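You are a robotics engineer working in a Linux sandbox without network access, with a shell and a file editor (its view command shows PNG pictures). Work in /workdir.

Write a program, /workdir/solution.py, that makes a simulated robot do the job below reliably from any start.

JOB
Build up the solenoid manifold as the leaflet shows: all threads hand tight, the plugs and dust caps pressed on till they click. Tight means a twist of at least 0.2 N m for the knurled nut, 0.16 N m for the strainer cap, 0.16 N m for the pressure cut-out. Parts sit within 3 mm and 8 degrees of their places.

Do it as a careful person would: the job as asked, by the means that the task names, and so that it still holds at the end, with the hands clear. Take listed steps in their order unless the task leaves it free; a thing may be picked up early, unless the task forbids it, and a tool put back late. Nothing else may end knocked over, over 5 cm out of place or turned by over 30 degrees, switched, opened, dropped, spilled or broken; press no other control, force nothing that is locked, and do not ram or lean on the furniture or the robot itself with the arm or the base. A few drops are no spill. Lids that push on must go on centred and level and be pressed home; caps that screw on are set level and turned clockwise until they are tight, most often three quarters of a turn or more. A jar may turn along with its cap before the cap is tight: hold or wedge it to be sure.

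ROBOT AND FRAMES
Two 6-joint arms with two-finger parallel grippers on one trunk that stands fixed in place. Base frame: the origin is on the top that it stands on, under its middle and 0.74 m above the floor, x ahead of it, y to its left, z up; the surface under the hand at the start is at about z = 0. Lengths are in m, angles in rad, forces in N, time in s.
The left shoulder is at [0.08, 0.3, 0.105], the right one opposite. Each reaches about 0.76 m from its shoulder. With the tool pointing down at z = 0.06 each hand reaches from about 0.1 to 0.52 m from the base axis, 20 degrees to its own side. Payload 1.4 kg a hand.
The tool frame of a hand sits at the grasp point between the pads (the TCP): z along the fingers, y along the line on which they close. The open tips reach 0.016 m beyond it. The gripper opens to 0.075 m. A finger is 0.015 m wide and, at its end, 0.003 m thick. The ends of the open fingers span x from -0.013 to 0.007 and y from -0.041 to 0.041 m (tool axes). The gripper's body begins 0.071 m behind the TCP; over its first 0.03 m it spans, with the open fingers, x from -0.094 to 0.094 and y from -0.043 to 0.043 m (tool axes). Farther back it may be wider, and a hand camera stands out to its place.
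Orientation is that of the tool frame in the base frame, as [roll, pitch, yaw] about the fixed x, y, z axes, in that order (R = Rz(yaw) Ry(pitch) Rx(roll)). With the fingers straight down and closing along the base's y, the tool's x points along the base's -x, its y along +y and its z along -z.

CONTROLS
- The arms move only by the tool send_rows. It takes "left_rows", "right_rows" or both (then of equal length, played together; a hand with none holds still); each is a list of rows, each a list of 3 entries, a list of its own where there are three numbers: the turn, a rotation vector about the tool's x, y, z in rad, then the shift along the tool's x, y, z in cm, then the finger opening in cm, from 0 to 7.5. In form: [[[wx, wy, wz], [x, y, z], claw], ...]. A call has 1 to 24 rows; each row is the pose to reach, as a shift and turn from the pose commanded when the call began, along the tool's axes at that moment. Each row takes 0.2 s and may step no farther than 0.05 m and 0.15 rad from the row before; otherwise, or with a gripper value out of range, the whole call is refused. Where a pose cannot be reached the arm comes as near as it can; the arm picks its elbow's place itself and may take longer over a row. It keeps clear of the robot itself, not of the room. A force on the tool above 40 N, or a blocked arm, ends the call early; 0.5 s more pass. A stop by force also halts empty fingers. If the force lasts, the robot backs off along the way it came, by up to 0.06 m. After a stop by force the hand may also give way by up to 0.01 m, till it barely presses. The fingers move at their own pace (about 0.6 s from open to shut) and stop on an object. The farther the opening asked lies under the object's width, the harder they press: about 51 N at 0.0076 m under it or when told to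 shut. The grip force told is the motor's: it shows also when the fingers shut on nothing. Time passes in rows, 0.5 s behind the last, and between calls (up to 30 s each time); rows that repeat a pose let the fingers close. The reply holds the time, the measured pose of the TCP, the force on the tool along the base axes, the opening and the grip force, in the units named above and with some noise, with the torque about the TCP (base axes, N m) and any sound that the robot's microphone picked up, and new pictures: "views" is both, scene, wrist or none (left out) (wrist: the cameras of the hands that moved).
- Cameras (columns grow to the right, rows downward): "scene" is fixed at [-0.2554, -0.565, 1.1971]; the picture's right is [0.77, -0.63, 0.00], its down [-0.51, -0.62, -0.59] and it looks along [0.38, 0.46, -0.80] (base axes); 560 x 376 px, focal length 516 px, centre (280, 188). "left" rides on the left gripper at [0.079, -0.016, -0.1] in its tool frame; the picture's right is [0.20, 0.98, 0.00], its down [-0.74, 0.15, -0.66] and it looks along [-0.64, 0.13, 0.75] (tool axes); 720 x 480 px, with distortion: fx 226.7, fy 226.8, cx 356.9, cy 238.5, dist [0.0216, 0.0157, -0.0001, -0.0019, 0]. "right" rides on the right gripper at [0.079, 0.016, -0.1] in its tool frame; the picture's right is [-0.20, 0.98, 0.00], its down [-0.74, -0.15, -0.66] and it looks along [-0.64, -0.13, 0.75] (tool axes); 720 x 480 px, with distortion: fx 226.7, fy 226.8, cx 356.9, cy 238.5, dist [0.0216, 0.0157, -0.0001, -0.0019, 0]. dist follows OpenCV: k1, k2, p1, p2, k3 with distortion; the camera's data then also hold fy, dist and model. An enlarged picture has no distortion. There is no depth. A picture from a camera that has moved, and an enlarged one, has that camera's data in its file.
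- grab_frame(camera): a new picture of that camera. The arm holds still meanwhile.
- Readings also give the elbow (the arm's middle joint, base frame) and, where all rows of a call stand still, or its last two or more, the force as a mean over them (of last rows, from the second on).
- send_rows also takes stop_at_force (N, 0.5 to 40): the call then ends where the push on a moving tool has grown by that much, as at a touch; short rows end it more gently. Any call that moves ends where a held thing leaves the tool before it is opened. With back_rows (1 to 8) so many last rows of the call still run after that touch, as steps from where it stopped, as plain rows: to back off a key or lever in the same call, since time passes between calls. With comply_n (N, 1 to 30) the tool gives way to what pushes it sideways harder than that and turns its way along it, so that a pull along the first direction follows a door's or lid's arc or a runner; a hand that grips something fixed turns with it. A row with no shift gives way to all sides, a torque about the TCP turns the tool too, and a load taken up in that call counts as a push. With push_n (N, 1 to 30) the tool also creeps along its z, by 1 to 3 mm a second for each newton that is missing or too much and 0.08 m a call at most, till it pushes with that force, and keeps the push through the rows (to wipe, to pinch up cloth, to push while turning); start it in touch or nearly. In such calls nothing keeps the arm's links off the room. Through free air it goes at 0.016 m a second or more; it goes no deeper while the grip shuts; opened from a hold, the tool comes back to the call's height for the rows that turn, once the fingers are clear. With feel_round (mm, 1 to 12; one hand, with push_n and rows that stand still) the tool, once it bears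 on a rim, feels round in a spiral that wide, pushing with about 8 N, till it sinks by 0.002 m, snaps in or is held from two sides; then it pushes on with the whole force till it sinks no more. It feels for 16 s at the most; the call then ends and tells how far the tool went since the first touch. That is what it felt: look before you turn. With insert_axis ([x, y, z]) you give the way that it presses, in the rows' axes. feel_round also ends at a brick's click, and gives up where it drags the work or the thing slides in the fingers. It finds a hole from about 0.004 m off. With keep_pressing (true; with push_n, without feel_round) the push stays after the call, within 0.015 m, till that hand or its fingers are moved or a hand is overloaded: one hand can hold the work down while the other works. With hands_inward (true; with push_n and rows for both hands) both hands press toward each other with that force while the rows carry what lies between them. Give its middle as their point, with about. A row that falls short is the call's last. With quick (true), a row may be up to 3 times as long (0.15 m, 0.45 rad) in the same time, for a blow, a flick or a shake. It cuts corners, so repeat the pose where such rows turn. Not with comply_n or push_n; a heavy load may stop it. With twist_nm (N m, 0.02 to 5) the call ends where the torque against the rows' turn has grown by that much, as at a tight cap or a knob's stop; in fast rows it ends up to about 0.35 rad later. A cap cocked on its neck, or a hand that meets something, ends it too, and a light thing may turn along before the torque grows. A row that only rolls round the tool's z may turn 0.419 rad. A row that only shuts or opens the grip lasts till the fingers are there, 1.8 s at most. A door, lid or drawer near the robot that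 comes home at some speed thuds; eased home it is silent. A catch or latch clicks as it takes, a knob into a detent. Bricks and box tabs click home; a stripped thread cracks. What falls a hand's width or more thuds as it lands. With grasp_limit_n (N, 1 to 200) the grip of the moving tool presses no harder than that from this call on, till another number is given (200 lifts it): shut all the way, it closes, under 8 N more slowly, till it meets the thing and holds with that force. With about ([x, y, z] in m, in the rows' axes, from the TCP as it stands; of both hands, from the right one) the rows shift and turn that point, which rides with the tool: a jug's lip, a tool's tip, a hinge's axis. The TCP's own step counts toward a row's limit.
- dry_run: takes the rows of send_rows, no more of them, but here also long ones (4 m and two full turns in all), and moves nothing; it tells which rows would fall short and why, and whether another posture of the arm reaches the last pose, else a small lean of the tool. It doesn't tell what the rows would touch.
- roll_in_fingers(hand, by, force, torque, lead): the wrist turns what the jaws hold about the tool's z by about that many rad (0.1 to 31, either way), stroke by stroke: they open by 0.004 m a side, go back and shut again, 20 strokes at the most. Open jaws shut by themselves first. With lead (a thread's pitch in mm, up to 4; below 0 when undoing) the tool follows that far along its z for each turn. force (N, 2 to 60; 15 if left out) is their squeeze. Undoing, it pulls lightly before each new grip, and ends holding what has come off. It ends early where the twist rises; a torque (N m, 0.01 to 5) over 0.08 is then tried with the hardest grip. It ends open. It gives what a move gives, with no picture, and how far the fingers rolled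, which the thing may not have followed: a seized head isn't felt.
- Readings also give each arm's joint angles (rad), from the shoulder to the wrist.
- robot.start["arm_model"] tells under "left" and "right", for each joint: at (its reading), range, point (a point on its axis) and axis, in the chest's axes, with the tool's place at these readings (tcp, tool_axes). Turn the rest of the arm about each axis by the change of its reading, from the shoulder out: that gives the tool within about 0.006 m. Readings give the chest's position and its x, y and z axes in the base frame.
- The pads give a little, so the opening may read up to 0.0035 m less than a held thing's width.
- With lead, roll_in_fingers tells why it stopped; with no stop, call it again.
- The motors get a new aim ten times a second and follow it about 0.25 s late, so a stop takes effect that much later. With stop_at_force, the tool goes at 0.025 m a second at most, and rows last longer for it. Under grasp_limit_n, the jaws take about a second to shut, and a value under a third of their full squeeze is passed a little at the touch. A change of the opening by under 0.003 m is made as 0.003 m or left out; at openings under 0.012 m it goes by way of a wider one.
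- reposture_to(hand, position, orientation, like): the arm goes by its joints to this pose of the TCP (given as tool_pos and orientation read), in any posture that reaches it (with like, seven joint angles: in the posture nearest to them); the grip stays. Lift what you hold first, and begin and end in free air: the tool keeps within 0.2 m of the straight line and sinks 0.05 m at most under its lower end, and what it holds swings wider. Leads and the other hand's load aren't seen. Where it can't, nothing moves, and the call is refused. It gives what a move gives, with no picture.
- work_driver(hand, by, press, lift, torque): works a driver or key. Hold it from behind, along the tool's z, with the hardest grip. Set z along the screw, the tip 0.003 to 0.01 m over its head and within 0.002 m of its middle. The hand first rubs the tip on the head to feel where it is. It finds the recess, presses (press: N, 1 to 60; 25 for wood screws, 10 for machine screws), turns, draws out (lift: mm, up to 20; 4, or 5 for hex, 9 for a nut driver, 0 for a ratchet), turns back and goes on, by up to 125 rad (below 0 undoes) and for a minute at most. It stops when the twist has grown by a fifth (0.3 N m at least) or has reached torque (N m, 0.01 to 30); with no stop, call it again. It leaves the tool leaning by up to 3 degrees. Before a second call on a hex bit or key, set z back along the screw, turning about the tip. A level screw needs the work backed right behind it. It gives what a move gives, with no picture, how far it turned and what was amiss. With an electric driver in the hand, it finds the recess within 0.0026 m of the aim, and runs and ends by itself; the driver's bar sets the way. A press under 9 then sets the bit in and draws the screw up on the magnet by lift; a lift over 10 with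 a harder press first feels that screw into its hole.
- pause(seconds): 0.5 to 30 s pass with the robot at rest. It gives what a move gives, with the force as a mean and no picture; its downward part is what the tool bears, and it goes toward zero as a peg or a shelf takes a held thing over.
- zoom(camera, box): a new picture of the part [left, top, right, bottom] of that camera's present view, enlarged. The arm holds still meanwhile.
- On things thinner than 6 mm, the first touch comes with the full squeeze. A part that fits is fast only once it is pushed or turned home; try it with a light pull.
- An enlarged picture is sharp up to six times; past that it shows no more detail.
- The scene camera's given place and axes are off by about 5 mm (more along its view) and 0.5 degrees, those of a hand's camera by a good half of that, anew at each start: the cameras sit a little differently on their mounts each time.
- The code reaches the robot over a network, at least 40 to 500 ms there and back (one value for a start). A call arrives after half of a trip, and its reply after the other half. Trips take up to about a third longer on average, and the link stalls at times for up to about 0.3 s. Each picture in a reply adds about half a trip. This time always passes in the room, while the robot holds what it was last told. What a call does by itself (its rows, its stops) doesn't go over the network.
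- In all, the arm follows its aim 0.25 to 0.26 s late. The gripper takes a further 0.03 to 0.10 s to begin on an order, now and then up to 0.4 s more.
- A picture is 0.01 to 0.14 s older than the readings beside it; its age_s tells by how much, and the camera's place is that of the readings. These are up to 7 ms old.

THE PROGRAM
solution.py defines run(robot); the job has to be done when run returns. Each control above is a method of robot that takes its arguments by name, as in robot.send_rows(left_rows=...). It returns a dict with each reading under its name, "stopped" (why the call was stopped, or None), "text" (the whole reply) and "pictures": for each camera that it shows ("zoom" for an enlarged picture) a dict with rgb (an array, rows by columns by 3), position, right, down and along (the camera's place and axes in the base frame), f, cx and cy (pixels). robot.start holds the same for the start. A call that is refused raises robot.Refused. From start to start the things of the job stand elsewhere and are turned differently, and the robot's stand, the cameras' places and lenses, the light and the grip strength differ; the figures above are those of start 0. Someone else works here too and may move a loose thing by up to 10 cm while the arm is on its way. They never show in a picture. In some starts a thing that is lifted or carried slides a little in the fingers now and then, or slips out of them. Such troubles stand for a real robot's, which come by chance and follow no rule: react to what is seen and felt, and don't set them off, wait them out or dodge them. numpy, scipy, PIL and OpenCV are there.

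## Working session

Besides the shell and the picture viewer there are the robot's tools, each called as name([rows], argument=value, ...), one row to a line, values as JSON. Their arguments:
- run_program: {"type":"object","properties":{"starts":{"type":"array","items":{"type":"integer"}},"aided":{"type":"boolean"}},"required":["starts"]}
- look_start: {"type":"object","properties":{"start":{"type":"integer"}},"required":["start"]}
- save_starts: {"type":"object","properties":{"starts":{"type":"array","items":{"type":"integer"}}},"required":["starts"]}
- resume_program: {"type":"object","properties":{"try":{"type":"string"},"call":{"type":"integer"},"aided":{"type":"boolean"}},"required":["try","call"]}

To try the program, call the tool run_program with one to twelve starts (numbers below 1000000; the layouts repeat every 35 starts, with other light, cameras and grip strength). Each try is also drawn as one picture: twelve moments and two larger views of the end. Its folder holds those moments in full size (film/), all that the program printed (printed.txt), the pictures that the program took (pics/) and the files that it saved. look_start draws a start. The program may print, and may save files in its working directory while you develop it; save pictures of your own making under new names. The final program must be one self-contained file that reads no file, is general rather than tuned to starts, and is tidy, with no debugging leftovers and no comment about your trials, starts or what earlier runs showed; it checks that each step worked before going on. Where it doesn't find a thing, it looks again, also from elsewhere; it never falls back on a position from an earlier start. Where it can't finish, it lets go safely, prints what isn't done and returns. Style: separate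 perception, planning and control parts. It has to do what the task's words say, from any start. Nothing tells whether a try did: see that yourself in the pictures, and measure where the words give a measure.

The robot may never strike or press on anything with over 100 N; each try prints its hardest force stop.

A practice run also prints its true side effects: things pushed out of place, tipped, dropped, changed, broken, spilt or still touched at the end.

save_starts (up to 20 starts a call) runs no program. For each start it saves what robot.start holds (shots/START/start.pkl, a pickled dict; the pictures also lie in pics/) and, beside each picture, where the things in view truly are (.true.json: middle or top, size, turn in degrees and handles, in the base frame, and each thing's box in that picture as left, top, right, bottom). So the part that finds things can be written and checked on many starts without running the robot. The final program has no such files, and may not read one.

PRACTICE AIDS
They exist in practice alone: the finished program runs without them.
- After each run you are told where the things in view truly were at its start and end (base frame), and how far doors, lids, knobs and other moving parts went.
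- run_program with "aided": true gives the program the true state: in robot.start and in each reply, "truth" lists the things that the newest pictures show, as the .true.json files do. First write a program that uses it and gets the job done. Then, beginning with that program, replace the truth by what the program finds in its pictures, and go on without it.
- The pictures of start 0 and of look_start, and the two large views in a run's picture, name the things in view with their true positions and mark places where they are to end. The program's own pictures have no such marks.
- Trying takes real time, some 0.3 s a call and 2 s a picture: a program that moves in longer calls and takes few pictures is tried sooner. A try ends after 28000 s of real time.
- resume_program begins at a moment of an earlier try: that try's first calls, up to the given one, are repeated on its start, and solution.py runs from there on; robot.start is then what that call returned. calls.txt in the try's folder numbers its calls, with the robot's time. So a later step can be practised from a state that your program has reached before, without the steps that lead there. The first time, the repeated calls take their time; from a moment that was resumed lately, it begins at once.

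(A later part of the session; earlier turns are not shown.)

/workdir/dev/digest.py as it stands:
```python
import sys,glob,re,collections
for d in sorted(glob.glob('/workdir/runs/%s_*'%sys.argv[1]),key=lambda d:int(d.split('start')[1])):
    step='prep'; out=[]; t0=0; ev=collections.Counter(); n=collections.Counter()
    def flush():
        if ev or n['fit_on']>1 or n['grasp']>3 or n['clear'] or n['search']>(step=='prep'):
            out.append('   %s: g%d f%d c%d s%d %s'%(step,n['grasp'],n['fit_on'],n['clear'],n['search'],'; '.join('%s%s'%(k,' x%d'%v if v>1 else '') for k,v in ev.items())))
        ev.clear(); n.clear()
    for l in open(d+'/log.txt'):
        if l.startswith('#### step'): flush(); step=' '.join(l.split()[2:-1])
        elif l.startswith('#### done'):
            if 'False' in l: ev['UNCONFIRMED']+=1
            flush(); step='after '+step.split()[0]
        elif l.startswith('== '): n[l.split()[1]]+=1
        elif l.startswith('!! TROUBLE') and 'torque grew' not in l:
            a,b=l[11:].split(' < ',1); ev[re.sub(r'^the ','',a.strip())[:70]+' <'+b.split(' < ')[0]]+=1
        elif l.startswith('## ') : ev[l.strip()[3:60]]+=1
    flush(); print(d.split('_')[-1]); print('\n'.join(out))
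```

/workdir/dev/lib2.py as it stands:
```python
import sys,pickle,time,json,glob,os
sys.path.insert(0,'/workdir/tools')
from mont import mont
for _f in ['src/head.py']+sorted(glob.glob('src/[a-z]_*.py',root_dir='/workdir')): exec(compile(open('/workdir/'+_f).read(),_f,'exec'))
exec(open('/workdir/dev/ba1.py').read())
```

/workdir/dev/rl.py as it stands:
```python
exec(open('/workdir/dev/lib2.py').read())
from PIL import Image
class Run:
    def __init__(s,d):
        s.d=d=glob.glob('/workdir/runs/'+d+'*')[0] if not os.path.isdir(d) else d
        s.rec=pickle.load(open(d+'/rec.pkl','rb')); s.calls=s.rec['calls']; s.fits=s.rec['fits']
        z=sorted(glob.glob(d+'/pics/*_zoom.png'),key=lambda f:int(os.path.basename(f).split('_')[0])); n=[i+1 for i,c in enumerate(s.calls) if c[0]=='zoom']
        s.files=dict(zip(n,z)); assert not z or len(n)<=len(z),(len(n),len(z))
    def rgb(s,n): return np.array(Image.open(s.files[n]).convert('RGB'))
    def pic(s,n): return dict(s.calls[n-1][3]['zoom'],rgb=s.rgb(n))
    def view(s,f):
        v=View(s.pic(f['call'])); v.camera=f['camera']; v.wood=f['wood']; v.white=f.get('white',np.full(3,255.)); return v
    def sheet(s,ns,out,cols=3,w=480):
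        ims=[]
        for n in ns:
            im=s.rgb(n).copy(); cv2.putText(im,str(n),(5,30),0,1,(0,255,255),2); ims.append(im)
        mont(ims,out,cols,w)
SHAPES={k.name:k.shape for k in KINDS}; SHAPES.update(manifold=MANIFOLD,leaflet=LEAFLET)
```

```bash
cd /workdir && cat src/f_world.py && cat dev/mk.py
```

```text
# =====================================================================================================================
# Perception: what is known of the bench, and how pictures add to it
# =====================================================================================================================

SIDES = ("left", "right")
KINDS = list(dict.fromkeys(step.kind for step in STEPS))


def other_side(side):
    return SIDES[side == "left"]


class Thing:
    """Something with a pose in the belief, relative to its parent: "bench", "manifold", a hand, or None if unknown.

    A part on the manifold knows the step that put it there, and one in a hand the grasp with which it was taken."""

    def __init__(self, shape, kind=None):
        self.shape, self.kind, self.parent = shape, kind, None
        self.last_place = self.step = self.grasp = None


class World:
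    """The robot's state and all things, as far as they have been found."""

    def __init__(self, start):
        self.belief = Belief()
        self.models = {side: ArmModel(self.belief, side, start) for side in SIDES}
        self.joints, self.gaps = {}, {}
        self.read(start)
        self.scene_camera = View(start["pictures"]["scene"]).camera
        self.belief.put("scene", self.scene_camera, spread_of(np.array([5, 5, 10]) * MM, 0.5 * DEG, self.scene_camera))
        self.manifold, self.leaflet = Thing(MANIFOLD), Thing(LEAFLET)
        self.parts = [Thing(step.kind.shape, step.kind) for step in STEPS]

    def read(self, reply):
        for side in SIDES:
            self.joints[side] = self.models[side].chain.joints_at(tool_reading(reply, side))
            self.gaps[side] = reply[side + "_grip_width"]

    def origin(self, parent):
        if parent in SIDES:
            return self.models[parent].tool(self.joints[parent])
        return self.pose(self.manifold) if parent == "manifold" else Uncertain(np.eye(4))

    def pose(self, thing):
        return self.origin(thing.parent) @ self.belief.pose(thing)

    def frame(self, thing):
        return self.pose(thing).frame

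    def middle(self, thing):
        return apply(self.frame(thing), thing.shape.middle)

    def put(self, thing, parent, frame, spread, step=None):
        """Says where a thing is, relative to its parent."""
        thing.parent, thing.step = parent, step
        self.belief.put(thing, frame, spread)

    def attach(self, part, hold):
        """Notes that a hand has gripped a part; the pads centre and square it."""
        deviation = self.origin(hold.side).inverse() @ self.pose(part) @ Uncertain(hold.spin @ hold.grasp.frame)
        free = np.array([1, 0, 1, 0, 1, 0])
        held = Uncertain(nudged(np.eye(4), free * difference(deviation.frame, np.eye(4))),
                         free[:, None] * deviation.slope) @ Uncertain(inv(hold.grasp.frame))
        part.parent, part.step, part.grasp = hold.side, None, hold.grasp
        self.belief.put(part, held.frame, grip_spread(held.frame, 0.7 * MM, 2 * DEG), held.slope)

    def sits_as(self, part, grasp, leeway=1.0):
        """Whether a held part sits in the hand much as a grasp has it."""
        return (separation(self.belief.values[part], inv(grasp.frame)) / (3.5 * MM, 5 * DEG) < leeway).all()

    def mount(self, part, step, doubt, tilt=1):
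        """Notes that a part is on a step's seat, with doubts about its height (m) and its tilt (degrees)."""
        spread = spread_of([0.6 * MM, 0.6 * MM, doubt], np.array([tilt, tilt, 0.3 if part.kind.turned else 3]) * DEG,
                           about=4 * MM * Z)
        self.put(part, "manifold", self.seat_on_manifold(step, step.seat), spread, step)

    def lose(self, part):
        part.last_place, part.parent, part.step = self.middle(part) * (1, 1, 0), None, None

    def held(self, side):
        return next((part for part in self.parts if part.parent == side), None)

    def mounted(self, step):
        return next((part for part in self.parts if part.step is step), None)

    def missing(self):
        return [part for part in self.parts if part.parent is None]

    def loose(self, place, within=np.inf):
        """The parts that lie on the bench within a distance of a place, the nearest first."""
        apart = {part: np.linalg.norm((self.middle(part) - place)[:2]) for part in self.parts if part.parent == "bench"}
        return sorted((part for part in apart if apart[part] < within), key=apart.get)

    def seat_on_manifold(self, step, height):
        """The pose on the manifold of a part that is over its seat with its foot at a height (mm)."""
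        base = np.eye(4)
        if step.base and self.mounted(step.base):
            coil = self.belief.values[self.mounted(step.base)]
            base = pose(coil[:3, 3] * (1, 1, 0), heading(coil[:, 0]) * Z)
        elif step.base:
            base = self.seat_on_manifold(step.base, 0)
        return base @ pose(np.array([*step.place, height]) * MM)

    def seat(self, step, height):
        return self.frame(self.manifold) @ self.seat_on_manifold(step, height)

    def standing(self, without=None):
        """The robot's parts that never move, without one side's pedestal if asked."""
        return [Body(MAST, np.eye(4)), *[Body(FOOT_PLATE, model.foot) for model in self.models.values()],
                *[Body(PEDESTAL, model.foot) for side, model in self.models.items() if side != without]]

    def arm_bodies(self, side, joints=None):
        model = self.models[side]
        links, tools = model.links((self.joints[side] if joints is None else joints)[None])
        return [*[Body(shape, links[0, link]) for link, shape in LIMB_SHAPES.items()], Body(HAND, tools[0]),
                Body(finger_shape(round(self.gaps[side] / MM, 1)), tools[0])]

    def bodies(self, without=None):
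        """How everything but the arms looks."""
        bodies = [Body(thing.shape, self.frame(thing)) for thing in (self.manifold, self.leaflet, *self.parts)
                  if thing.parent and thing is not without]
        if self.manifold.parent:
            bodies += [Body(shape, self.frame(self.manifold)) for shape in (HOLDER, BACKGROUND, FLOOR)]
        return bodies + self.standing()

    def hulls(self, side=None, without=None):
        """The room that the parts take up, without what one hand holds."""
        return [Body(part.kind.hull, self.frame(part)) for part in self.parts
                if part.parent not in (None, side) and part is not without]

    def fixtures(self):
        """The room that the manifold and what stands round it take up."""
        if not self.manifold.parent:
            return [Body(UNEXPLORED, np.eye(4))]
        frame = self.frame(self.manifold)
        leaflet = (LEAFLET_HULL, self.frame(self.leaflet)) if self.leaflet.parent else (LEAFLET_ROOM, frame @ LEAFLET_PLACE)
        return [Body(*leaflet), *[Body(shape, frame) for shape in (MANIFOLD, HOLDER, BACKGROUND)]]

    def obstacles(self, side, without=None, parked=False):
        """What an arm has to keep clear of, with the other arm where it is or where it parks."""
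        return [*self.hulls(side, without), *self.fixtures(), *self.standing(side),
                *self.arm_bodies(other_side(side), PARKED if parked else None)]

    def tool_doubt(self, side):
        """The standard deviation (m) of where a hand is among the things."""
        tool = self.pose(self.manifold).inverse() @ self.origin(side) if self.manifold.parent else self.origin(side)
        return np.sqrt(np.trace(self.belief.spread(tool)[:3, :3]))


def model_error(view, frame, shape):
    """The covariance of the error that an imperfect model leaves in a fit: mostly along the line of sight."""
    offset = apply(frame, shape.middle) - frame[:3, 3]
    sight = frame[:3, 3] + offset - view.eye
    share, turn = (0.008, 0.8 * DEG) if shape.radius < 0.06 else (0.0015, 0.08 * DEG)
    across = 0.1 * MM + 0.2 / view.scale(view.eye + sight)
    return spread_of([across, across, across + (0.04 if shape.soft else share) * np.linalg.norm(sight)], turn,
                     pose(turn=turn_between(Z, unit(sight))), offset)


def resting_spread(frame, kind, shift=30 * MM, turn=20 * DEG, flat=True):
    """The covariance of the pose of a part that rests on a level surface, or leans on something if not flat."""
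    rise, tilt = (0.3 * MM, 0.3 * DEG) if flat else (2 * MM, 14 * DEG)
    turns = [tilt, tilt, turn]
    if kind.turned:
        turns[2 if abs(frame[2, 2]) > 0.7 else 0] = 0.3 * DEG
    return spread_of([shift, shift, rise], turns, pose(turn=heading(frame[:, 2]) * Z), frame[:3, :3] @ kind.hull.middle)


def grip_spread(frame, shift, turn):
    """The covariance of the pose of a part in the hand, which can slide and swivel between the pads."""
    return spread_of([shift, 0.15 * MM, shift], [0.5 * DEG, turn, 0.5 * DEG], about=TIP / 2 * Z - frame[:3, 3])


def resting_frames(kind, place, rests, pace=15):
    """The poses in which a part can rest at a place."""
    return [pose(place, yaw * DEG * Z) @ rest for rest in rests
            for yaw in ([0] if kind.turned and abs(rest[2, 2]) > 0.99 else range(0, 360, pace))]


class Eyes:
    """Takes pictures and brings what they show into the belief."""

    def __init__(self, robot, world):
        self.robot, self.world, self.belief = robot, world, world.belief
        self.lenses = {name: View(picture) for name, picture in robot.start["pictures"].items()}

    def camera(self, name, joints=None):
        if name == "scene":
            return self.belief.pose("scene")
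        return self.world.models[name].camera(self.world.joints[name] if joints is None else joints)

    def take(self, name, point=None, span=None):
        """A picture from a camera: all that it sees, or a span (m) about a point."""
        lens = self.lenses[name]
        lens.camera, centre, size = self.camera(name).frame, lens.size / 2, lens.size * 1.0
        if point is not None:
            size *= np.clip(span * lens.scale(point) / size[0], 1 / 6, 1)
            centre = np.clip(lens.project(point), size / 2, lens.size - size / 2)
        return self.zoom(name, centre - size / 2, centre + size / 2)

    def tiles(self, name, count):
        """Enlarged pictures, count by count, that cover all that a camera sees."""
        size = self.lenses[name].size / count
        return [self.zoom(name, size * cell, size * cell + size) for cell in itertools.product(range(count), repeat=2)]

    def zoom(self, name, low, high):
        reply = self.robot.zoom(camera=name, box=[round(float(edge), 3) for edge in (*low, *high)])
        return self.adopt(name, reply["pictures"]["zoom"])

    def adopt(self, name, picture):
        view, lens = View(picture), self.lenses[name]
        view.name, view.joints = name, None
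        if name == "scene":
            view.aim = inv(self.world.scene_camera) @ view.camera
        else:
            model = self.world.models[name]
            view.joints = self.world.joints[name]
            view.aim = inv(model.chain.forward(view.joints) @ model.mount) @ view.camera
            model.forget(view.joints)
        self.refresh(view)
        view.weigh_wood(self.world.bodies(), lens.wood)
        lens.wood = 0.7 * lens.wood + 0.3 * view.wood
        lens.white = view.white = np.maximum(lens.white, view.white)
        return view

    def viewpoint(self, view):
        return self.camera(view.name, view.joints) @ Uncertain(view.aim)

    def refresh(self, view):
        view.camera = self.viewpoint(view).frame
        view.robot = [body for side in SIDES for body in self.world.arm_bodies(side)
                      if side != view.name or body.shape not in (HAND, LIMB_SHAPES[4])]
        if view.name in SIDES:
            view.robot.append(Body(PALM, self.world.origin(view.name).frame))

    def expectation(self, view, locate):
        """A function that gives a pose as it would appear if the view's camera were where it is now thought to be."""
        camera = Uncertain(view.camera)
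        return lambda: camera @ (self.viewpoint(view).inverse() @ locate())

    def doubt(self, view, thing):
        """How far (m) from its expected place a thing may appear."""
        spread = self.belief.spread(self.expectation(view, lambda: self.world.pose(thing))())
        return 3 * np.sqrt(np.trace(spread[:3, :3]))

    def measure(self, view, shape, locate, others, least, starts=(None,), retries=0):
        """Fits a shape to the view near the pose that locate() gives, and takes that in if it fits well enough."""
        self.refresh(view)
        predict = self.expectation(view, locate)
        body = Body(shape, predict().frame)
        floor = model_error(view, body.frame, shape)
        spread = self.belief.spread(predict()) + floor
        reach = np.clip(2.5 * np.sqrt(np.trace(spread[:3, :3])) * view.scale(body.middle), 6, 50)
        best = best_fit(view, body, others, spread, reach, least + 0.1, starts, retries)
        step = difference(best.frame, body.frame)
        surprise = step @ np.linalg.solve(spread, step)
        self.note(view, shape, best, step, surprise)
        if best.quality < least or best.count < 30 or surprise > 40:
            return False
        soften = np.linalg.inv(np.eye(6) + best.information @ floor)
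        self.belief.observe(predict, best.frame, soften @ best.information, soften @ np.linalg.solve(spread, step))
        self.refresh(view)
        return True

    def note(self, *what):
        pass

    def measure_thing(self, view, thing, least=0.4, **options):
        return self.measure(view, thing.shape, lambda: self.world.pose(thing), self.world.bodies(thing), least, **options)

    def measure_fingers(self, view):
        """Learns how a hand's camera sits from the fingers in its picture."""
        shape, side = finger_shape(round(self.world.gaps[view.name] / MM, 1)), view.name
        self.refresh(view)
        return self.measure(view, shape, lambda: self.world.origin(side), [], 0.45, retries=5)

    def find_manifold(self, view):
        """Looks for the manifold anywhere that it can stand before the robot."""
        matches = []
        for y in (-0.2, 0, 0.2):
            frames = [pose((0.35, y, 0), yaw * DEG * Z) for yaw in range(-120, -59, 5)]
            if view.inside(view.project(frames[0][:3, 3]), -40):
                matches += match(view, MANIFOLD, frames, self.world.bodies(), 0.13)[:2]
        for found in sorted(matches, key=lambda found: -found.gain)[:3]:
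            self.world.put(self.world.manifold, "bench", found.frame, spread_of([0.03, 0.03, 0], [0, 0, 6 * DEG]))
            if self.measure_thing(view, self.world.manifold, 0.45, starts=[None, found.frame], retries=4):
                return True
            self.world.manifold.parent = None
        return False

    def find_leaflet(self, view, least):
        """Looks for the leaflet behind the manifold, unless it has been found; it has to fit with a least quality."""
        world = self.world
        if not world.leaflet.parent:
            world.put(world.leaflet, "manifold", LEAFLET_PLACE, spread_of([70 * MM, 20 * MM, 4 * MM], [DEG, 0, 8 * DEG]))
            starts = [world.frame(world.leaflet) @ pose((x * MM, y * MM, 0), yaw * DEG * Z)
                      for x, y, yaw in itertools.product(range(-140, 141, 35), (-20, 0, 20), range(-16, 17, 4))]
            if not self.measure_thing(view, world.leaflet, least, starts=starts):
                world.leaflet.parent = None
exec(open('/workdir/dev/rl.py').read())
KB={k.name:k for k in KINDS}
def world_from(R,snap):
    w=World(R.rec['start'])
    w.joints.update(snap.get('all_joints') or snap['joints']); w.gaps.update(snap['gaps'])
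    for k,v in snap['values'].items(): w.belief.values[k]=v.copy()
    w.belief.covariance*=0.003
    tiny=spread_of(1*MM,0.5*DEG)
    for name,parent,f in snap['things']:
        t=w.manifold if name=='manifold' else w.leaflet if name=='leaflet' else next(p for p in w.missing() if p.kind.name==name)
        w.put(t,parent,inv(w.origin(parent).frame)@f,tiny)
        if parent in SIDES: t.grasp=t.kind.grasps[0]
        if parent=='manifold' and t.kind:
            t.step=min((s for s in STEPS if s.kind is t.kind),key=lambda s:np.linalg.norm(w.seat(s,s.seat)[:3,3]-f[:3,3]))
    return w
def view_from(R,snap,w=None):
    w=w or world_from(R,snap); v=R.view(snap); v.name=snap['name']
    v.robot=[b for side in SIDES for b in w.arm_bodies(side) if side!=v.name or b.shape not in (HAND,LIMB_SHAPES[4])]
    if v.name in SIDES: v.robot.append(Body(PALM,w.origin(v.name).frame))
    return w,v
def snap_at(R,call): return next(s for s in R.rec['snaps'] if s['call']==call)
def hold_s(h): return "%s(%.3f %.3f) t%d o%.0f c%.1f" % (h.side[0], *h.tool[:2, 3], np.arccos(-h.tool[2, 2].clip(-1, 1)) / DEG * np.sign(h.tool[2, 0]), (h.opening - h.grasp.width) * 500, h.cost) + (" s%.1f" % h.stroke if h.stroke else "")
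PAL={WOOD:(200,165,110),DARK:(30,30,30),SLATE:(80,80,90),LIGHT:(215,215,215),STEEL:(150,150,150),BRASS:(190,150,40),COPPER:(200,110,60),RED:(200,30,30),GREEN:(30,130,60),BLUE:(40,60,200),ANY:(120,60,140)}
def draw(bodies,centre,span=0.25,n=360,eye=None):
    """a ray-cast picture of bodies, from above unless an eye is given"""
    centre=np.asarray(centre,float); eye=centre+np.array([-1e-3,0,1.5]) if eye is None else np.asarray(eye,float)
    a=unit(centre-eye); r=unit(np.cross(a,Z)); d=np.cross(a,r); g=np.linspace(-span/2,span/2,n)
    rays=unit((centre+g[None,:,None]*r+g[:,None,None]*d-eye).reshape(-1,3)); dep=np.full(len(rays),np.inf); im=np.full((len(rays),3),235.)*(1,0.9,0.75)
    for b in bodies:
        F=inv(b.frame); e=apply(F,eye); rr=rays@F[:3,:3].T
        for s in b.shape.solids:
            k,t,f=s.hit(e,rr); m=t<dep[k]; k,t,f=k[m],t[m],f[m]; dep[k]=t
            im[k]=np.array(PAL[s.colour])*(0.65+0.35*np.abs((s.normals[f]@b.frame[:3,:3].T)@unit(np.array([-.4,.3,.8]))))[:,None]
    im=im.reshape(n,n,3); D=np.minimum(dep,9).reshape(n,n); edge=(np.abs(np.diff(D,axis=0,prepend=D[:1]))>0.004)|(np.abs(np.diff(D,axis=1,prepend=D[:,:1]))>0.004); im[edge]*=0.4
    return im.astype(np.uint8)
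def stage_world(d,stage='inspected'):
    R=Run(d); return world_from(R,pickle.load(open(R.d+'/stages.pkl','rb'))[stage])
def why(w,p,step=None,top=6):
    """for the hopeful holds at the part's place (or seat): what is nearest"""
    r=Router(w,p)
    if step: r.add([seat_station(w,step)])
    st=r.stations[-1]; rows=[]
    names={id(MANIFOLD):'manifold',id(HOLDER):'holder',id(LEAFLET_HULL):'leaflet',id(MAST):'mast',id(PEDESTAL):'pedestal',id(FOOT_PLATE):'foot',**{id(k.hull):k.name for k in KINDS}}
    for arm in range(2):
        sp=r.spaces[arm]; tools,costs=r.hopeful_costs(st,arm,np.arange(len(r.grasps)))
        for g,s in np.argwhere(np.isfinite(costs)):
            J=sp.model.inverse(np.array([shifted(tools[g,s],h*Z) for h in np.linspace(0,st.lift,5)]))[0]; op=r.grasps[g].width+6*MM
            ab,ap=sp.distances(J,op,False,0.012); rows.append((min(ap.min(),0.02),arm,g,s,ab.min(),J,op,tools[g,s]))
    rows.sort(key=lambda x:-x[0]); print(p.kind.name,(w.middle(p)/MM).round(),'hopeful',len(rows))
    for ap,arm,g,s,ab,J,op,t in rows[:top]:
        sp=r.spaces[arm]; O=sp.obstacles; res=[]
        for b in [None]+O:
            sp.obstacles=[b] if b else []; d=sp.distances(J,op,False,0.012)[1]; res.append((d.min(),names.get(id(b.shape),'arm') if b else 'self',int(d.argmin())))
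        sp.obstacles=O; best=min(res,key=lambda x:x[0]+(x[1]!='self')*1e-6)
        print('  ',SIDES[arm][0],'w%.0f'%(r.grasps[g].width/MM),'tilt %.0f'%(np.arccos(-t[2,2])/DEG*np.sign(t[2,0])),'J',J[0].round(2),'apart %.1f above %.1f'%(ap/MM,ab/MM),best[1:])
    return rows
def part_at(w,p): return w.loose(np.r_[p,0]*MM)[0]
```

```bash
cd /workdir && python3 dev/digest.py 039 2>&1 | cut -c1-220
```

```text
start140
   1 mesh strainer: g2 f1 c1 s0 
   5 pressure cut-out: g4 f2 c0 s0 
   6 seal ring: g2 f1 c0 s1 stopped in row 5 (left hand): the held thing left the tool; the comman <send
   8 seal ring: g1 f1 c0 s0 seal ring catches on its seat <lower
   11 red coil: g1 f1 c1 s0 no hand can get at the coil plug and bring it to its place <next_hold x6
   16 coil plug: g0 f0 c0 s0 no hand can get at the coil plug and bring it to its place <next_hold x24; Gave up: no hand can get at the coil plug and bring it to; Not done: part 16, the coil plug.; Not done: part 17, the
start143
   7 seal ring: g1 f1 c0 s0 seal ring catches on its seat <lower
   8 seal ring: g3 f1 c0 s1 stopped in row 5 (left hand): the held thing left the tool; the comman <send; seal ring was not gripped well <grasp
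   after 17: g0 f0 c0 s0 end 2225s cpu 234
start148
   4 strainer cap: g1 f1 c0 s1 strainer cap is not where it was <inspect
   after 17: g0 f0 c0 s0 end 2477s cpu 280
start150
   4 strainer cap: g2 f2 c0 s0 
   5 pressure cut-out: g6 f1 c1 s0 arm fell short <send x3
   13 knurled nut: g2 f2 c0 s0 
   14 knurled nut: g2 f2 c0 s0 
   after 17: g0 f0 c0 s0 end 2949s cpu 298
start151
   4 strainer cap: g3 f2 c0 s0 
   14 knurled nut: g3 f2 c0 s0 
   16 coil plug: g3 f1 c0 s1 coil plug is not where it was <inspect
   after 17: g0 f0 c0 s0 end 2358s cpu 294
start152
   1 mesh strainer: g2 f1 c0 s1 
   3 blue dust cap: g2 f1 c1 s0 
   5 pressure cut-out: g3 f2 c0 s0 
   7 seal ring: g2 f2 c0 s0 seal ring catches on its seat <lower
   13 knurled nut: g1 f1 c0 s1 knurled nut is not where it was <inspect
   16 coil plug: g3 f1 c0 s0 stopped in row 4 (left hand): the force on the tool passed its limit a <send
   after 17: g0 f0 c0 s0 end 2396s cpu 300
start153
   1 mesh strainer: g3 f1 c1 s0 
   5 pressure cut-out: g4 f2 c1 s0 
   after 17: g0 f0 c0 s0 end 2158s cpu 282
start154
   7 seal ring: g2 f3 c1 s0 a pose is out of reach <joints_for x2; seal ring catches on its seat <lower
   10 green coil: g1 f1 c0 s1 green coil is not where it was <inspect
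   16 coil plug: g3 f1 c0 s0 stopped in row 4 (right hand): the force on the tool passed its limit  <send
   after 17: g0 f0 c0 s0 end 2336s cpu 280
start155
   5 pressure cut-out: g4 f2 c0 s0 
   8 seal ring: g2 f2 c0 s1 stopped in row 7 (left hand): the held thing left the tool; the comman <send
   17 coil plug: g3 f1 c0 s2 coil plug is not where it was <inspect x2
   after 17: g0 f0 c0 s0 end 2591s cpu 280
start156
   7 seal ring: g1 f2 c0 s0 a pose is out of reach <joints_for
   13 knurled nut: g2 f2 c0 s0 
   after 17: g0 f0 c0 s0 end 2431s cpu 249
start158
   4 strainer cap: g2 f2 c0 s0 strainer cap catches on its seat <lower
   13 knurled nut: g2 f2 c0 s0 
   after 17: g0 f0 c0 s0 end 2631s cpu 250
start159
   6 seal ring: g9 f1 c1 s2 stopped in row 17 (left hand): the held thing left the tool; the comma <send; arm fell short <send x4; stopped in row 6 (left hand): the held thing left the tool; the comman <send
   11 red coil: g3 f1 c0 s0 fingers do not get down beside the red coil <grasp
   12 knurled nut: g3 f1 c0 s1 knurled nut has moved <grasp
   14 knurled nut: g5 f2 c0 s0 arm fell short <send x3
   after 17: g0 f0 c0 s0 end 2888s cpu 336
```

```bash
cd /workdir && cat dev/seg.sh; dev/seg.sh 039 152 16 "" 260 | head -70
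```

```text
#!/bin/bash
# seg.sh run start step [pattern] [width]
awk "/#### step $3 /{a=1} a{print} a&&/#### done/{exit}" /workdir/runs/$1_start$2/log.txt | grep -E "${4:-==|TROUBLE|plan}" | sed 's/ < do < build.*//; s/{.grasp_limit_n.: \([0-9]*\)}/G\1/; s/  */ /g' | cut -c1-${5:-150}
 plan coil plug cpu 2.9 l(0.224 0.127) t0 o9 c1.5 | l(0.148 0.127) t0 o9 c0.6 | r(0.154 0.124) t37 o5 c1.5 | r(0.228 0.142) t-52 o9 c2.0 | l(0.235 0.150) t0 o9 c0.3 | l(0.356 0.280) t0 o4 c0.9
== inspect coil plug [228. 129. 12.5] 2088s
 plan coil plug cpu 3.0 l(0.231 0.125) t0 o9 c0.9 | l(0.148 0.127) t0 o9 c0.6 | r(0.154 0.124) t37 o5 c1.5 | r(0.232 0.248) t-52 o9 c1.4 | l(0.234 0.258) t0 o9 c0.3 | l(0.356 0.280) t0 o4 c0.9
== grasp coil plug [234.8 127.9 12.5] 2097s
 plan coil plug cpu 2.7 l(0.148 0.127) t0 o9 c0.4 | r(0.154 0.124) t37 o5 c1.5 | r(0.232 0.248) t-52 o9 c1.4 | l(0.234 0.258) t0 o9 c0.3 | l(0.356 0.280) t0 o4 c0.9
== carry coil plug [233.3 130.3 53.4] 2114s
== set_down coil plug [144.1 129.5 57.4] 2122s
 plan coil plug cpu 3.0 r(0.154 0.124) t37 o5 c2.2 | r(0.232 0.248) t-52 o9 c1.4 | l(0.234 0.258) t0 o9 c0.3 | l(0.356 0.280) t0 o4 c0.9
== inspect coil plug [144. 129. 12.5] 2129s
 plan coil plug cpu 3.6 r(0.152 0.122) t37 o5 c1.7 | r(0.232 0.248) t-52 o9 c1.4 | l(0.234 0.258) t0 o9 c0.3 | l(0.356 0.280) t0 o4 c0.9
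== grasp coil plug [142.5 127.8 12.5] 2142s
 plan coil plug cpu 2.9 r(0.232 0.248) t-52 o9 c1.1 | l(0.234 0.258) t0 o9 c0.3 | l(0.356 0.279) t0 o4 c0.9
== carry coil plug [142. 126.7 51.2] 2161s
== set_down coil plug [230.5 252. 65. ] 2171s
 plan coil plug cpu 0.0 l(0.234 0.258) t0 o9 c1.0 | l(0.356 0.279) t0 o4 c0.9
== inspect coil plug [228. 255. 18.] 2180s
 plan coil plug cpu 0.0 l(0.232 0.261) t-6 o9 c0.5 | l(0.356 0.279) t0 o4 c0.9
== grasp coil plug [227.3 258.2 17.8] 2191s
 plan coil plug cpu 0.0 l(0.356 0.279) t0 o4 c1.0
== carry coil plug [227.4 257.1 60.4] 2210s
== fit_on coil plug [347.3 280.1 116.6] 2213s
!! TROUBLE stopped in row 4 (left hand): the force on the tool passed its limit at 40 N (the readings are from < send < lean < push < press < fit_on
== looks_seated coil plug [348.7 280.5 87. ] 2234s
```

```bash
cd /workdir && cat dev/logging_layer.py; cat dev/rl.py
```

```text
# ---- development logging ----
import pickle, time, traceback, builtins, os
np.set_printoptions(precision=4, suppress=True, linewidth=200)
_LOG = open("log.txt", "w", buffering=1)
_REC, _FITS, _SNAPS, _SIGHTS = [], [], [], []
def say(*a): _LOG.write(" ".join(str(x) for x in a) + "\n")
def print(*a, **k): say("##", *a); builtins.print(*a, **k)
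def mmdeg(d): return " ".join("%.1f" % a for a in np.r_[d[:3] / MM, d[3:] / DEG])
def name_of(shape):
    return next((k.name for k in KINDS if k.shape is shape), "manifold" if shape is MANIFOLD else "leaflet" if shape is LEAFLET else "seal ring" if shape.soft else "fingers")
class Spy:
    def __init__(s, robot): s.r, s.start, s.n, s.clock, s.truth = robot, robot.start, 0, 0, []
    def __getattr__(s, name):
        f = getattr(s.r, name)
        if name == "Refused": return f
        def call(**kw):
            r = f(**kw); s.n += 1; s.clock = r.get("clock", s.clock)
            _REC.append((name, kw, {k: v for k, v in r.items() if k != "pictures"},
                         {c: {k: v for k, v in p.items() if k != "rgb"} for c, p in (r.get("pictures") or {}).items()}))
            if r.get("truth"): s.truth = r["truth"].get("things", []) if isinstance(r["truth"], dict) else r["truth"]
            side = "left" if "left_rows" in kw or kw.get("hand") == "left" else "right"
            if name not in ("zoom", "grab_frame", "dry_run"):
                extra = [l for l in r["text"].split("\n") if l.strip() and not l.lstrip().startswith(("left_", "right_", "clock", "chest", "left joints", "right joints", "stopped"))]
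                say("[%d %.0fs]" % (s.n, s.clock), name[:4], side[0], len(kw.get(side + "_rows", [])), {k: v for k, v in kw.items() if "rows" not in k} or "",
                    "gap %.1f" % (r[side + "_grip_width"] * 1000), "g", r[side + "_finger_force"], "F", r[side + "_contact_force"], "T", r[side + "_torque"], (r["stopped"] or "")[:90], " / ".join(extra)[:300])
            else: say("[%d]" % s.n, name, kw.get("camera"))
            return r
        return call
def snapshot(world):
    return dict(joints=dict(world.joints), gaps=dict(world.gaps), values={k: v.copy() for k, v in world.belief.values.items() if not isinstance(k, Thing)},
        things=[(name_of(t.shape), t.parent, world.frame(t)) for t in (world.manifold, world.leaflet, *world.parts) if t.parent])
def _note(self, view, shape, best, step, surprise):
    say("    fit", view.name, name_of(shape), "q%.2f n%d s%.1f |" % (best.quality, best.count, surprise), mmdeg(step))
    _FITS.append(dict(call=view.call, camera=view.camera, wood=view.wood, white=view.white, shape=name_of(shape), frame=best.frame, quality=best.quality, count=best.count, surprise=surprise, name=view.name, step=step,
        information=best.information, **{**snapshot(self.world), "all_joints": dict(self.world.joints), "joints": view.joints}))
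Eyes.note = _note
def _wrap(cls, name, before=None, after=None):
    f = getattr(cls, name)
    def g(self, *a, **k):
        if before: before(self, *a, **k)
        t = time.process_time(); r = f(self, *a, **k)
        if after: after(self, r, time.process_time() - t, *a, **k)
        return r
    setattr(cls, name, g)
def _adopted(self, view, t, *a, **k):
    view.call = self.robot.n; _SNAPS.append(dict(call=view.call, name=view.name, camera=view.camera, wood=view.wood, white=view.white, **snapshot(self.world)))
_wrap(Eyes, "adopt", after=_adopted)
def _identified(self, f, t, view, place, *a, **k):
    say("    cand", view.call, (place[:2] * 1000).round(), f.kind.name, "up", f.frame[2, :3].round() + 0, "m%.0f q%.2f %s cpu %.1f" % (f.merit, f.quality, "" if f.flat else "LEAN", t))
    _SIGHTS.append(dict(call=view.call, place=place, kind=f.kind.name, frame=f.frame, merit=f.merit, quality=f.quality, flat=f.flat))
_wrap(Finder, "identify", after=_identified)
_presence = presence
def presence(view, body, others):
    p = _presence(view, body, others); say("    presence", name_of(body.shape), "%.2f" % p); return p
_wrap(Arm, "glide", after=lambda self, r, t, tool, *a, **k: say("    miss", mmdeg(difference(self.tool, tool))))
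_wrap(Arm, "travel", after=lambda self, r, t, goal, *a, **k: say("    arrive", ((self.joints - goal) * 1000).round(), "cpu %.1f" % t))
def _hold(h): return "%s(%.3f %.3f) t%d o%.0f c%.1f" % (h.side[0], *h.tool[:2, 3], np.arccos(-h.tool[2, 2].clip(-1, 1)) / DEG * np.sign(h.tool[2, 0]), (h.opening - h.grasp.width) * 500, h.cost) + (" s%.1f" % h.stroke if h.stroke else "")
_wrap(Router, "plan", after=lambda self, H, t, *a, **k: say("  plan", self.kind.name, "cpu %.1f" % t, " | ".join(map(_hold, H))))
for _c, _n in [(Scout, "inspect"), (Scout, "looks_seated")] + [(Handler, n) for n in ("grasp", "carry", "set_down", "fit_on", "clear", "make_room")]:
    _wrap(_c, _n, before=lambda self, *a, _n=_n, **k: (lambda part: say("==", _n, part.kind.name, part.parent and (self.world.middle(part) * 1000).round(1), "%.0fs" % self.eyes.robot.clock))(next(x for x in a if isinstance(x, Thing))))
_wrap(Scout, "search", before=lambda self, *a, **k: say("== search", k, [p.kind.name for p in self.world.missing()]), after=lambda self, r, t, *a, **k: say("== searched; missing", [p.kind.name for p in self.world.missing()]))
def truth_near(robot, point):
    T = [t for t in robot.truth if "centre" in t and np.linalg.norm((np.array(t["centre"]) - point)[:2]) < 0.025 and t["centre"][2] > 0.03]
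    return " ; ".join("%s %s y%s t%s %s" % (t["name"], t["centre"], t["yaw"], t["tilt"], t["foot_top_z"]) for t in T[-9:])
def _at(self, tag):
    f = inv(self.world.seat(self.step, 0)) @ self.arm.tool @ self.in_hand
    say("    AT", tag, (f[:3, 3] / MM).round(1), "tilt", (f[:2, 2] / DEG).round(1), "turn %.2f" % self.turn)
for _n in ("hover", "lower", "stir", "press", "stroke", "regrip", "poke"):
    _wrap(Seating, _n, before=(lambda self, *a, **k: _at(self, "caught")) if _n == "stir" else None, after=None if _n == "poke" else lambda self, r, t, *a, _n=_n, **k: _at(self, "%s %s" % (_n, "" if r is None else r)))
def _seated(self, r, t, side, part):
    f = self.world.belief.values[part]
    say("  SEATED", part.kind.name, r, (f[:3, 3] / MM).round(1), (rotvec(f) / DEG).round(1), "sd %.1f" % (np.sqrt(self.world.belief.spread(self.world.belief.pose(part))[2, 2]) / MM), "TRUTH", truth_near(self.robot, self.world.middle(part)))
_wrap(Scout, "looks_seated", after=_seated)
_wrap(Job, "do", before=lambda self, step: say("#### step", STEPS.index(step) + 1, step.kind.name, "%.0fs" % self.scout.robot.clock), after=lambda self, r, t, step: (say("#### done", step.kind.name, r, "cpu %.0f" % t), dump(self)))
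_wrap(Trouble, "__init__", before=lambda self, *a: say("!! TROUBLE", str(a[0])[:100], "<", " < ".join(f.name for f in traceback.extract_stack()[::-1] if f.name not in ("g", "<lambda>"))[:110]))
def dump(job):
    pickle.dump(dict(start=job.scout.robot.start, calls=_REC, fits=_FITS, snaps=_SNAPS, sights=_SIGHTS, end=snapshot(job.world)), open("rec.pkl", "wb"))
def run(robot):
    job = Job(Spy(robot))
    try:
        try: job.build()
        except Trouble as trouble: print(f"Gave up: {trouble}.")
        finally: job.finish()
    except Exception: print(traceback.format_exc()[-700:])
    print("end %.0fs cpu %.0f" % (job.scout.robot.clock, time.process_time())); dump(job)
exec(open('/workdir/dev/lib2.py').read())
from PIL import Image
class Run:
    def __init__(s,d):
        s.d=d=glob.glob('/workdir/runs/'+d+'*')[0] if not os.path.isdir(d) else d
        s.rec=pickle.load(open(d+'/rec.pkl','rb')); s.calls=s.rec['calls']; s.fits=s.rec['fits']
        z=sorted(glob.glob(d+'/pics/*_zoom.png'),key=lambda f:int(os.path.basename(f).split('_')[0])); n=[i+1 for i,c in enumerate(s.calls) if c[0]=='zoom']
        s.files=dict(zip(n,z)); assert not z or len(n)<=len(z),(len(n),len(z))
    def rgb(s,n): return np.array(Image.open(s.files[n]).convert('RGB'))
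    def pic(s,n): return dict(s.calls[n-1][3]['zoom'],rgb=s.rgb(n))
    def view(s,f):
        v=View(s.pic(f['call'])); v.camera=f['camera']; v.wood=f['wood']; v.white=f.get('white',np.full(3,255.)); return v
    def sheet(s,ns,out,cols=3,w=480):
        ims=[]
        for n in ns:
            im=s.rgb(n).copy(); cv2.putText(im,str(n),(5,30),0,1,(0,255,255),2); ims.append(im)
        mont(ims,out,cols,w)
SHAPES={k.name:k.shape for k in KINDS}; SHAPES.update(manifold=MANIFOLD,leaflet=LEAFLET)
```

```bash
cd /workdir && dev/seg.sh 039 152 16 "." 200 | awk '/== fit_on/{a=1} a' | head -60; echo -----; dev/seg.sh 039 154 16 "." 200 | awk '/== fit_on/{a=1} a' | grep -v "fit \|zoom" | head -40
```

```text
== fit_on coil plug [347.3 280.1 116.6] 2213s
[1115 2216s] send l 8 gap 24.3 g 27.5 F [2.1, 0.0, 1.0] T [0.03, 0.03, -0.02] 
 miss 0.4 -0.5 -0.4 0.1 0.5 -0.3
 AT hover [ 0.3 0.2 82.6] tilt [0. 0.5] turn 0.01
[1116] zoom left
 fit left manifold q0.57 n492 s0.5 | 0.1 0.3 0.1 0.0 -0.0 0.1
 fit left green coil q0.63 n339 s0.3 | 0.3 0.2 -0.1 0.4 -0.3 0.1
 fit left coil plug q0.53 n454 s0.8 | -0.5 0.0 0.9 0.2 -0.3 -0.2
 fit left coil plug q0.50 n427 s0.6 | -1.2 0.2 0.7 0.8 1.9 -0.1
[1117 2219s] send l 4 gap 24.3 g 27.5 F [2.0, -0.2, 0.2] T [0.04, 0.01, -0.03] 
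 miss -0.5 0.5 -0.8 -0.1 -0.0 0.1
[1118 2220s] send l 3 gap 24.3 g 28.1 F [-0.2, -0.2, -1.1] T [0.04, 0.02, 0.0] 
 miss -0.5 0.3 -0.8 -0.1 -0.0 0.1
[1119 2222s] send l 3 gap 24.3 g 27.8 F [-0.7, 0.2, -0.3] T [0.02, -0.03, 0.04] 
 miss -0.4 0.0 -0.5 0.2 -0.1 0.1
 AT hover [-0.1 -0.3 79.5] tilt [ 0.2 -0. ] turn -0.00
[1120 2223s] send l 6 gap 24.3 g 27.7 F [2.1, 0.9, 3.8] T [-0.01, 0.08, -0.03] 
 miss -0.8 -0.6 5.2 -0.2 0.0 0.1
 AT lower [ 0.8 -0.7 76.7] tilt [-0.2 -0. ] turn -0.00
[1121] zoom left
 fit left manifold q0.57 n548 s1.8 | 0.5 -0.4 -0.1 0.0 -0.1 -0.1
 fit left green coil q0.69 n326 s4.1 | -0.4 -0.5 0.4 0.2 0.2 0.2
 fit left coil plug q0.50 n422 s2.7 | -0.1 -0.0 0.0 0.6 0.6 -0.1
 fit left coil plug q0.43 n424 s0.7 | 0.6 -0.1 -0.0 0.5 -0.1 0.1
[1122 2226s] send l 3 gap 24.3 g 27.4 F [2.6, 0.4, 2.9] T [0.01, 0.07, 0.04] 
 miss -0.2 -0.1 4.9 -0.1 0.0 0.2
 AT lower [ 0.2 -0.2 76.4] tilt [-0.1 0. ] turn -0.00
[1123 2227s] send l 1 G100 gap 24.1 g 56.5 F [0.5, 0.1, 2.0] T [-0.02, 0.04, -0.03] 
[1124 2229s] send l 5 gap 24.1 g 57.3 F [-0.7, -0.3, 7.6] T [0.07, 0.11, 0.06] 
[1125 2230s] send l 5 gap 24.1 g 56.4 F [-2.3, 1.4, 14.2] T [0.01, 0.14, 0.04] 
[1126 2232s] send l 5 gap 24.1 g 56.9 F [0.9, 0.0, 1.8] T [0.11, 0.14, -0.04] stopped in row 4 (left hand): the force on the tool passed its limit at 40 N (the readings heard: snap / stops so far: 1, 
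!! TROUBLE stopped in row 4 (left hand): the force on the tool passed its limit at 40 N (the readings are from < send < lean < push < press < fit_on
 AT press True [ 0.5 -0.5 68.6] tilt [-0.2 0.4] turn 0.00
[1127 2233s] send l 1 gap 33.1 g 0.0 F [0.9, 0.3, 1.7] T [0.02, -0.02, -0.01] stops so far: 1, the hardest at 40 N
[1128 2234s] send l 4 gap 33.1 g 0.0 F [-2.0, 0.2, -0.7] T [0.02, -0.01, 0.03] stops so far: 1, the hardest at 40 N
 miss -0.2 -0.5 -2.4 0.1 0.3 -0.1
== looks_seated coil plug [348.7 280.5 87. ] 2234s
[1129] zoom left
 fit left manifold q0.58 n528 s0.7 | -0.3 -0.2 -0.1 -0.0 0.0 -0.1
 fit left coil plug q0.61 n472 s0.5 | -0.4 -0.4 0.6 -0.3 -0.3 -0.6
 SEATED coil plug True [ 0.3 -39.1 69.2] [ 0.2 -0.1 -0.3] sd 0.9 TRUTH coil plug [0.352, 0.277, 0.086] y-101.0 t1 [0.068, 0.105]
#### done coil plug True cpu 31
-----
== fit_on coil plug [269.4 -34.9 114.6] 2198s
[1088 2201s] send r 7 gap 24.4 g 27.0 F [-0.8, -0.9, -1.0] T [-0.01, 0.01, 0.0] 
 miss -0.3 0.6 -0.9 0.1 0.1 0.1
 AT hover [-0.7 -0.4 82.1] tilt [0.1 0.1] turn -0.00
[1090 2203s] send r 3 gap 24.4 g 27.4 F [0.4, 0.7, 0.1] T [-0.01, 0.03, -0.06] 
 miss -0.1 0.6 1.0 0.2 -0.1 0.1
[1091 2204s] send r 3 gap 24.4 g 27.5 F [-0.8, 0.0, 0.5] T [0.0, 0.03, -0.02] 
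 miss -0.2 0.2 -0.1 0.0 0.0 -0.0
 AT hover [-0.2 -0.2 79.9] tilt [0. 0.] turn 0.00
[1092 2206s] send r 6 gap 24.4 g 27.7 F [1.1, 1.7, 4.8] T [-0.05, -0.02, -0.02] 
 miss -0.3 -0.0 3.8 -0.0 0.0 -0.0
 AT lower [ 0. -0.3 75.3] tilt [-0. 0.] turn 0.00
[1094 2208s] send r 3 gap 24.4 g 27.6 F [2.3, 2.4, 4.4] T [-0.05, 0.01, -0.05] 
 miss -0.4 0.1 3.7 0.0 0.1 -0.0
 AT lower [-0.1 -0.5 75.2] tilt [0. 0.1] turn -0.00
[1095 2210s] send r 1 G100 gap 24.0 g 56.7 F [0.9, 1.3, 3.1] T [-0.07, 0.04, -0.04] 
[1096 2211s] send r 5 gap 24.0 g 56.4 F [-1.5, -0.8, 8.3] T [0.13, -0.03, 0.03] 
[1097 2213s] send r 5 gap 24.0 g 56.6 F [-0.3, 0.3, 17.2] T [-0.01, 0.01, -0.02] 
[1098 2214s] send r 5 gap 24.0 g 55.9 F [-0.4, 0.2, 3.7] T [-0.01, -0.01, 0.0] stopped in row 4 (right hand): the force on the tool passed its limit at 40 N (the reading heard: snap / stops so far: 1,
!! TROUBLE stopped in row 4 (right hand): the force on the tool passed its limit at 40 N (the readings are from < send < lean < push < press < fit_on
 AT press True [-0.1 -1. 68.2] tilt [0. 0.5] turn 0.00
[1099 2215s] send r 1 gap 33.2 g 0.0 F [0.3, 1.2, 0.0] T [-0.01, 0.01, -0.01] stops so far: 1, the hardest at 40 N
[1100 2217s] send r 5 gap 33.2 g 0.0 F [-0.9, -0.9, -1.3] T [0.02, -0.02, -0.02] stops so far: 1, the hardest at 40 N
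 miss -0.2 -0.6 -3.0 0.0 0.1 0.1
== looks_seated coil plug [270.5 -36.7 87. ] 2217s
 SEATED coil plug True [ -0.2 -39.4 68.5] [ 0.1 0. -0.2] sd 0.9 TRUTH coil plug [0.273, -0.035, 0.086] y-91.0 t1 [0.068, 0.104]
#### done coil plug True cpu 31
```

```bash
cd /workdir && dev/seg.sh 039 159 6 "==|TROUBLE|plan" 170 | head -70; echo ------; dev/seg.sh 039 159 14 "==|TROUBLE|plan" 170 | head -40
```

```text
 plan seal ring cpu 1.3 l(0.284 0.300) t0 o9 c1.4 | l(0.360 0.321) t0 o4 c1.0
== inspect seal ring [284.1 300.1 3.8] 719s
 plan seal ring cpu 0.5 l(0.284 0.302) t0 o9 c0.9 | l(0.360 0.321) t0 o4 c1.0
== grasp seal ring [283.5 301.6 3.8] 730s
 plan seal ring cpu 0.1 l(0.360 0.321) t0 o4 c1.0
== carry seal ring [282.3 300.2 47.9] 748s
!! TROUBLE stopped in row 17 (left hand): the held thing left the tool; the commanded pose is now the measured < send < travel < carry < bring
== search {} ['seal ring']
== searched; missing []
 plan seal ring cpu 2.0 l(0.070 0.038) t15 o9 c5.1 | l(0.359 0.314) t14 o4 c4.7
== inspect seal ring [63.7 33.9 3.8] 770s
 plan seal ring cpu 1.8 l(0.070 0.037) t15 o9 c4.7 | l(0.359 0.314) t14 o4 c4.7
== grasp seal ring [63.4 32.8 3.8] 786s
!! TROUBLE the arm fell short < send < follow < glide < settle < grasp < bring
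 plan seal ring cpu 1.8 l(0.070 0.037) t15 o9 c4.5 | l(0.359 0.313) t14 o4 c4.7
== inspect seal ring [63.2 32.8 3.8] 792s
 plan seal ring cpu 1.8 l(0.069 0.037) t14 o9 c4.9 | l(0.359 0.313) t14 o4 c4.7
== grasp seal ring [62.9 33.1 3.8] 796s
!! TROUBLE the arm fell short < send < follow < glide < settle < grasp < bring
 plan seal ring cpu 2.1 l(0.070 0.037) t-44 o9 c4.8 | l(0.129 0.072) t-45 o9 c1.8 | l(0.123 0.066) t0 o9 c0.7 | l(0.360 0.321) t0 o4 c1.0
== inspect seal ring [62.7 33.1 3.8] 802s
 plan seal ring cpu 2.0 l(0.071 0.038) t-45 o9 c4.3 | l(0.171 0.135) t-45 o9 c1.9 | l(0.165 0.129) t0 o9 c0.5 | l(0.361 0.321) t0 o4 c1.0
== grasp seal ring [63.4 33.4 3.9] 813s
!! TROUBLE the arm fell short < send < follow < glide < settle < grasp < bring
 plan seal ring cpu 2.1 l(0.071 0.038) t-44 o9 c4.0 | l(0.171 0.135) t-45 o9 c1.9 | l(0.165 0.129) t0 o9 c0.6 | l(0.361 0.321) t0 o4 c1.0
== inspect seal ring [63.3 33.3 3.8] 820s
 plan seal ring cpu 2.2 l(0.070 0.038) t-44 o9 c4.4 | l(0.171 0.135) t-45 o9 c1.9 | l(0.165 0.129) t0 o9 c0.5 | l(0.361 0.321) t0 o4 c1.0
== grasp seal ring [63. 33.3 3.8] 824s
!! TROUBLE the arm fell short < send < follow < glide < settle < grasp < bring
 plan seal ring cpu 2.8 r(0.070 0.035) t14 o9 c5.1 | r(0.172 0.127) t14 o9 c1.8 | l(0.165 0.129) t0 o9 c0.6 | l(0.361 0.321) t0 o4 c1.0
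== inspect seal ring [63. 33.3 3.8] 831s
 plan seal ring cpu 2.6 r(0.069 0.036) t15 o9 c4.6 | r(0.130 0.064) t14 o9 c1.6 | l(0.123 0.066) t0 o9 c0.7 | l(0.360 0.320) t0 o4 c1.0
== grasp seal ring [61.6 33.7 3.8] 850s
 plan seal ring cpu 1.6 r(0.172 0.127) t14 o9 c2.4 | l(0.165 0.129) t0 o9 c0.6 | l(0.360 0.320) t0 o4 c1.0
== carry seal ring [61.7 33.1 45.4] 875s
== set_down seal ring [163.3 129. 49.2] 879s
 plan seal ring cpu 0.3 l(0.165 0.129) t0 o9 c1.3 | l(0.360 0.320) t0 o4 c1.0
== inspect seal ring [165. 129. 3.8] 887s
 plan seal ring cpu 0.2 l(0.162 0.130) t0 o9 c0.7 | l(0.360 0.320) t0 o4 c1.0
== grasp seal ring [162.2 129.5 3.8] 899s
 plan seal ring cpu 0.1 l(0.359 0.320) t0 o4 c1.0
== carry seal ring [162.3 130.7 45. ] 915s
!! TROUBLE stopped in row 6 (left hand): the held thing left the tool; the commanded pose is now the measured o < send < travel < carry < bring
== clear seal ring [277.6 186.5 115.4] 918s
== search {} ['seal ring']
== searched; missing []
 plan seal ring cpu 1.4 l(0.181 0.139) t0 o9 c1.3 | l(0.186 0.150) t0 o9 c0.6
== inspect seal ring [181.2 139.4 3.8] 921s
 plan seal ring cpu 1.1 l(0.180 0.140) t0 o9 c0.7 | l(0.186 0.150) t0 o9 c0.5
== grasp seal ring [179.9 140.4 3.8] 927s
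 plan seal ring cpu 1.0 l(0.186 0.150) t0 o9 c1.0
== carry seal ring [181.2 142. 46.4] 948s
== set_down seal ring [187.4 150.1 48.1] 950s
 plan seal ring cpu 0.3 l(0.186 0.150) t0 o9 c0.7 | l(0.360 0.320) t0 o4 c1.1
== inspect seal ring [186. 150. 3.8] 960s
 plan seal ring cpu 0.2 l(0.186 0.150) t0 o9 c0.7 | l(0.360 0.320) t0 o4 c1.1
== grasp seal ring [186.1 149.7 3.8] 962s
 plan seal ring cpu 0.1 l(0.360 0.320) t0 o4 c1.3
== carry seal ring [185. 150.4 46.9] 979s
== fit_on seal ring [362.5 322.3 118.9] 983s
== looks_seated seal ring [359.9 320. 51.9] 1013s
------
 plan knurled nut cpu 1.7 l(0.080 -0.026) t0 o5 c4.6 | l(0.332 0.179) t0 o4 c1.2 s2.7
== inspect knurled nut [ 80. -26. 7.9] 2054s
 plan knurled nut cpu 1.5 l(0.079 -0.028) t0 o5 c4.2 | l(0.332 0.179) t0 o4 c1.3 s2.7
== grasp knurled nut [ 79.3 -27.8 8. ] 2061s
!! TROUBLE the arm fell short < send < follow < glide < settle < grasp < bring
 plan knurled nut cpu 0.1 l(0.079 -0.028) t0 o5 c4.1 | l(0.332 0.179) t0 o4 c1.3 s2.7
== inspect knurled nut [ 79.1 -27.9 8. ] 2067s
 plan knurled nut cpu 0.1 l(0.080 -0.027) t0 o5 c4.1 | l(0.332 0.179) t0 o4 c1.3 s2.7
== grasp knurled nut [ 79.8 -27.2 8. ] 2069s
!! TROUBLE the arm fell short < send < follow < glide < settle < grasp < bring
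 plan knurled nut cpu 1.5 l(0.081 -0.027) t7 o9 c4.0 | l(0.333 0.178) t7 o4 c2.6 s1.0
== inspect knurled nut [ 79.5 -27. 8. ] 2074s
 plan knurled nut cpu 1.6 l(0.083 -0.027) t15 o9 c2.2 | l(0.332 0.182) t14 o4 c4.0 s0.9
== grasp knurled nut [ 79.9 -26.9 8. ] 2077s
!! TROUBLE the arm fell short < send < follow < glide < settle < grasp < bring
 plan knurled nut cpu 1.6 l(0.081 -0.026) t7 o9 c4.1 | l(0.333 0.178) t7 o4 c2.6 s1.0
== inspect knurled nut [ 79.2 -25.9 7.9] 2084s
 plan knurled nut cpu 1.5 l(0.082 -0.026) t7 o9 c4.0 | l(0.333 0.178) t7 o4 c2.6 s1.0
== grasp knurled nut [ 80.7 -26.1 8. ] 2087s
 plan knurled nut cpu 0.0 l(0.333 0.177) t7 o4 c2.3 s1.2
== carry knurled nut [ 80.3 -21.6 48. ] 2105s
== fit_on knurled nut [333.9 174.7 130.7] 2109s
== looks_seated knurled nut [332.4 179.1 104. ] 2154s
 plan knurled nut cpu 0.1 l(0.332 0.179) t0 o4 c1.3 s2.7
== grasp knurled nut [332.3 179.5 109.4] 2154s
== fit_on knurled nut [332.3 179.3 109.5] 2173s
!! TROUBLE stopped in row 13 (left hand): the torque grew by the amount asked; the commanded pose is now the me < send < follow < stroke < screw < fit_on
== looks_seated knurled nut [332.4 179.1 104. ] 2371s
```

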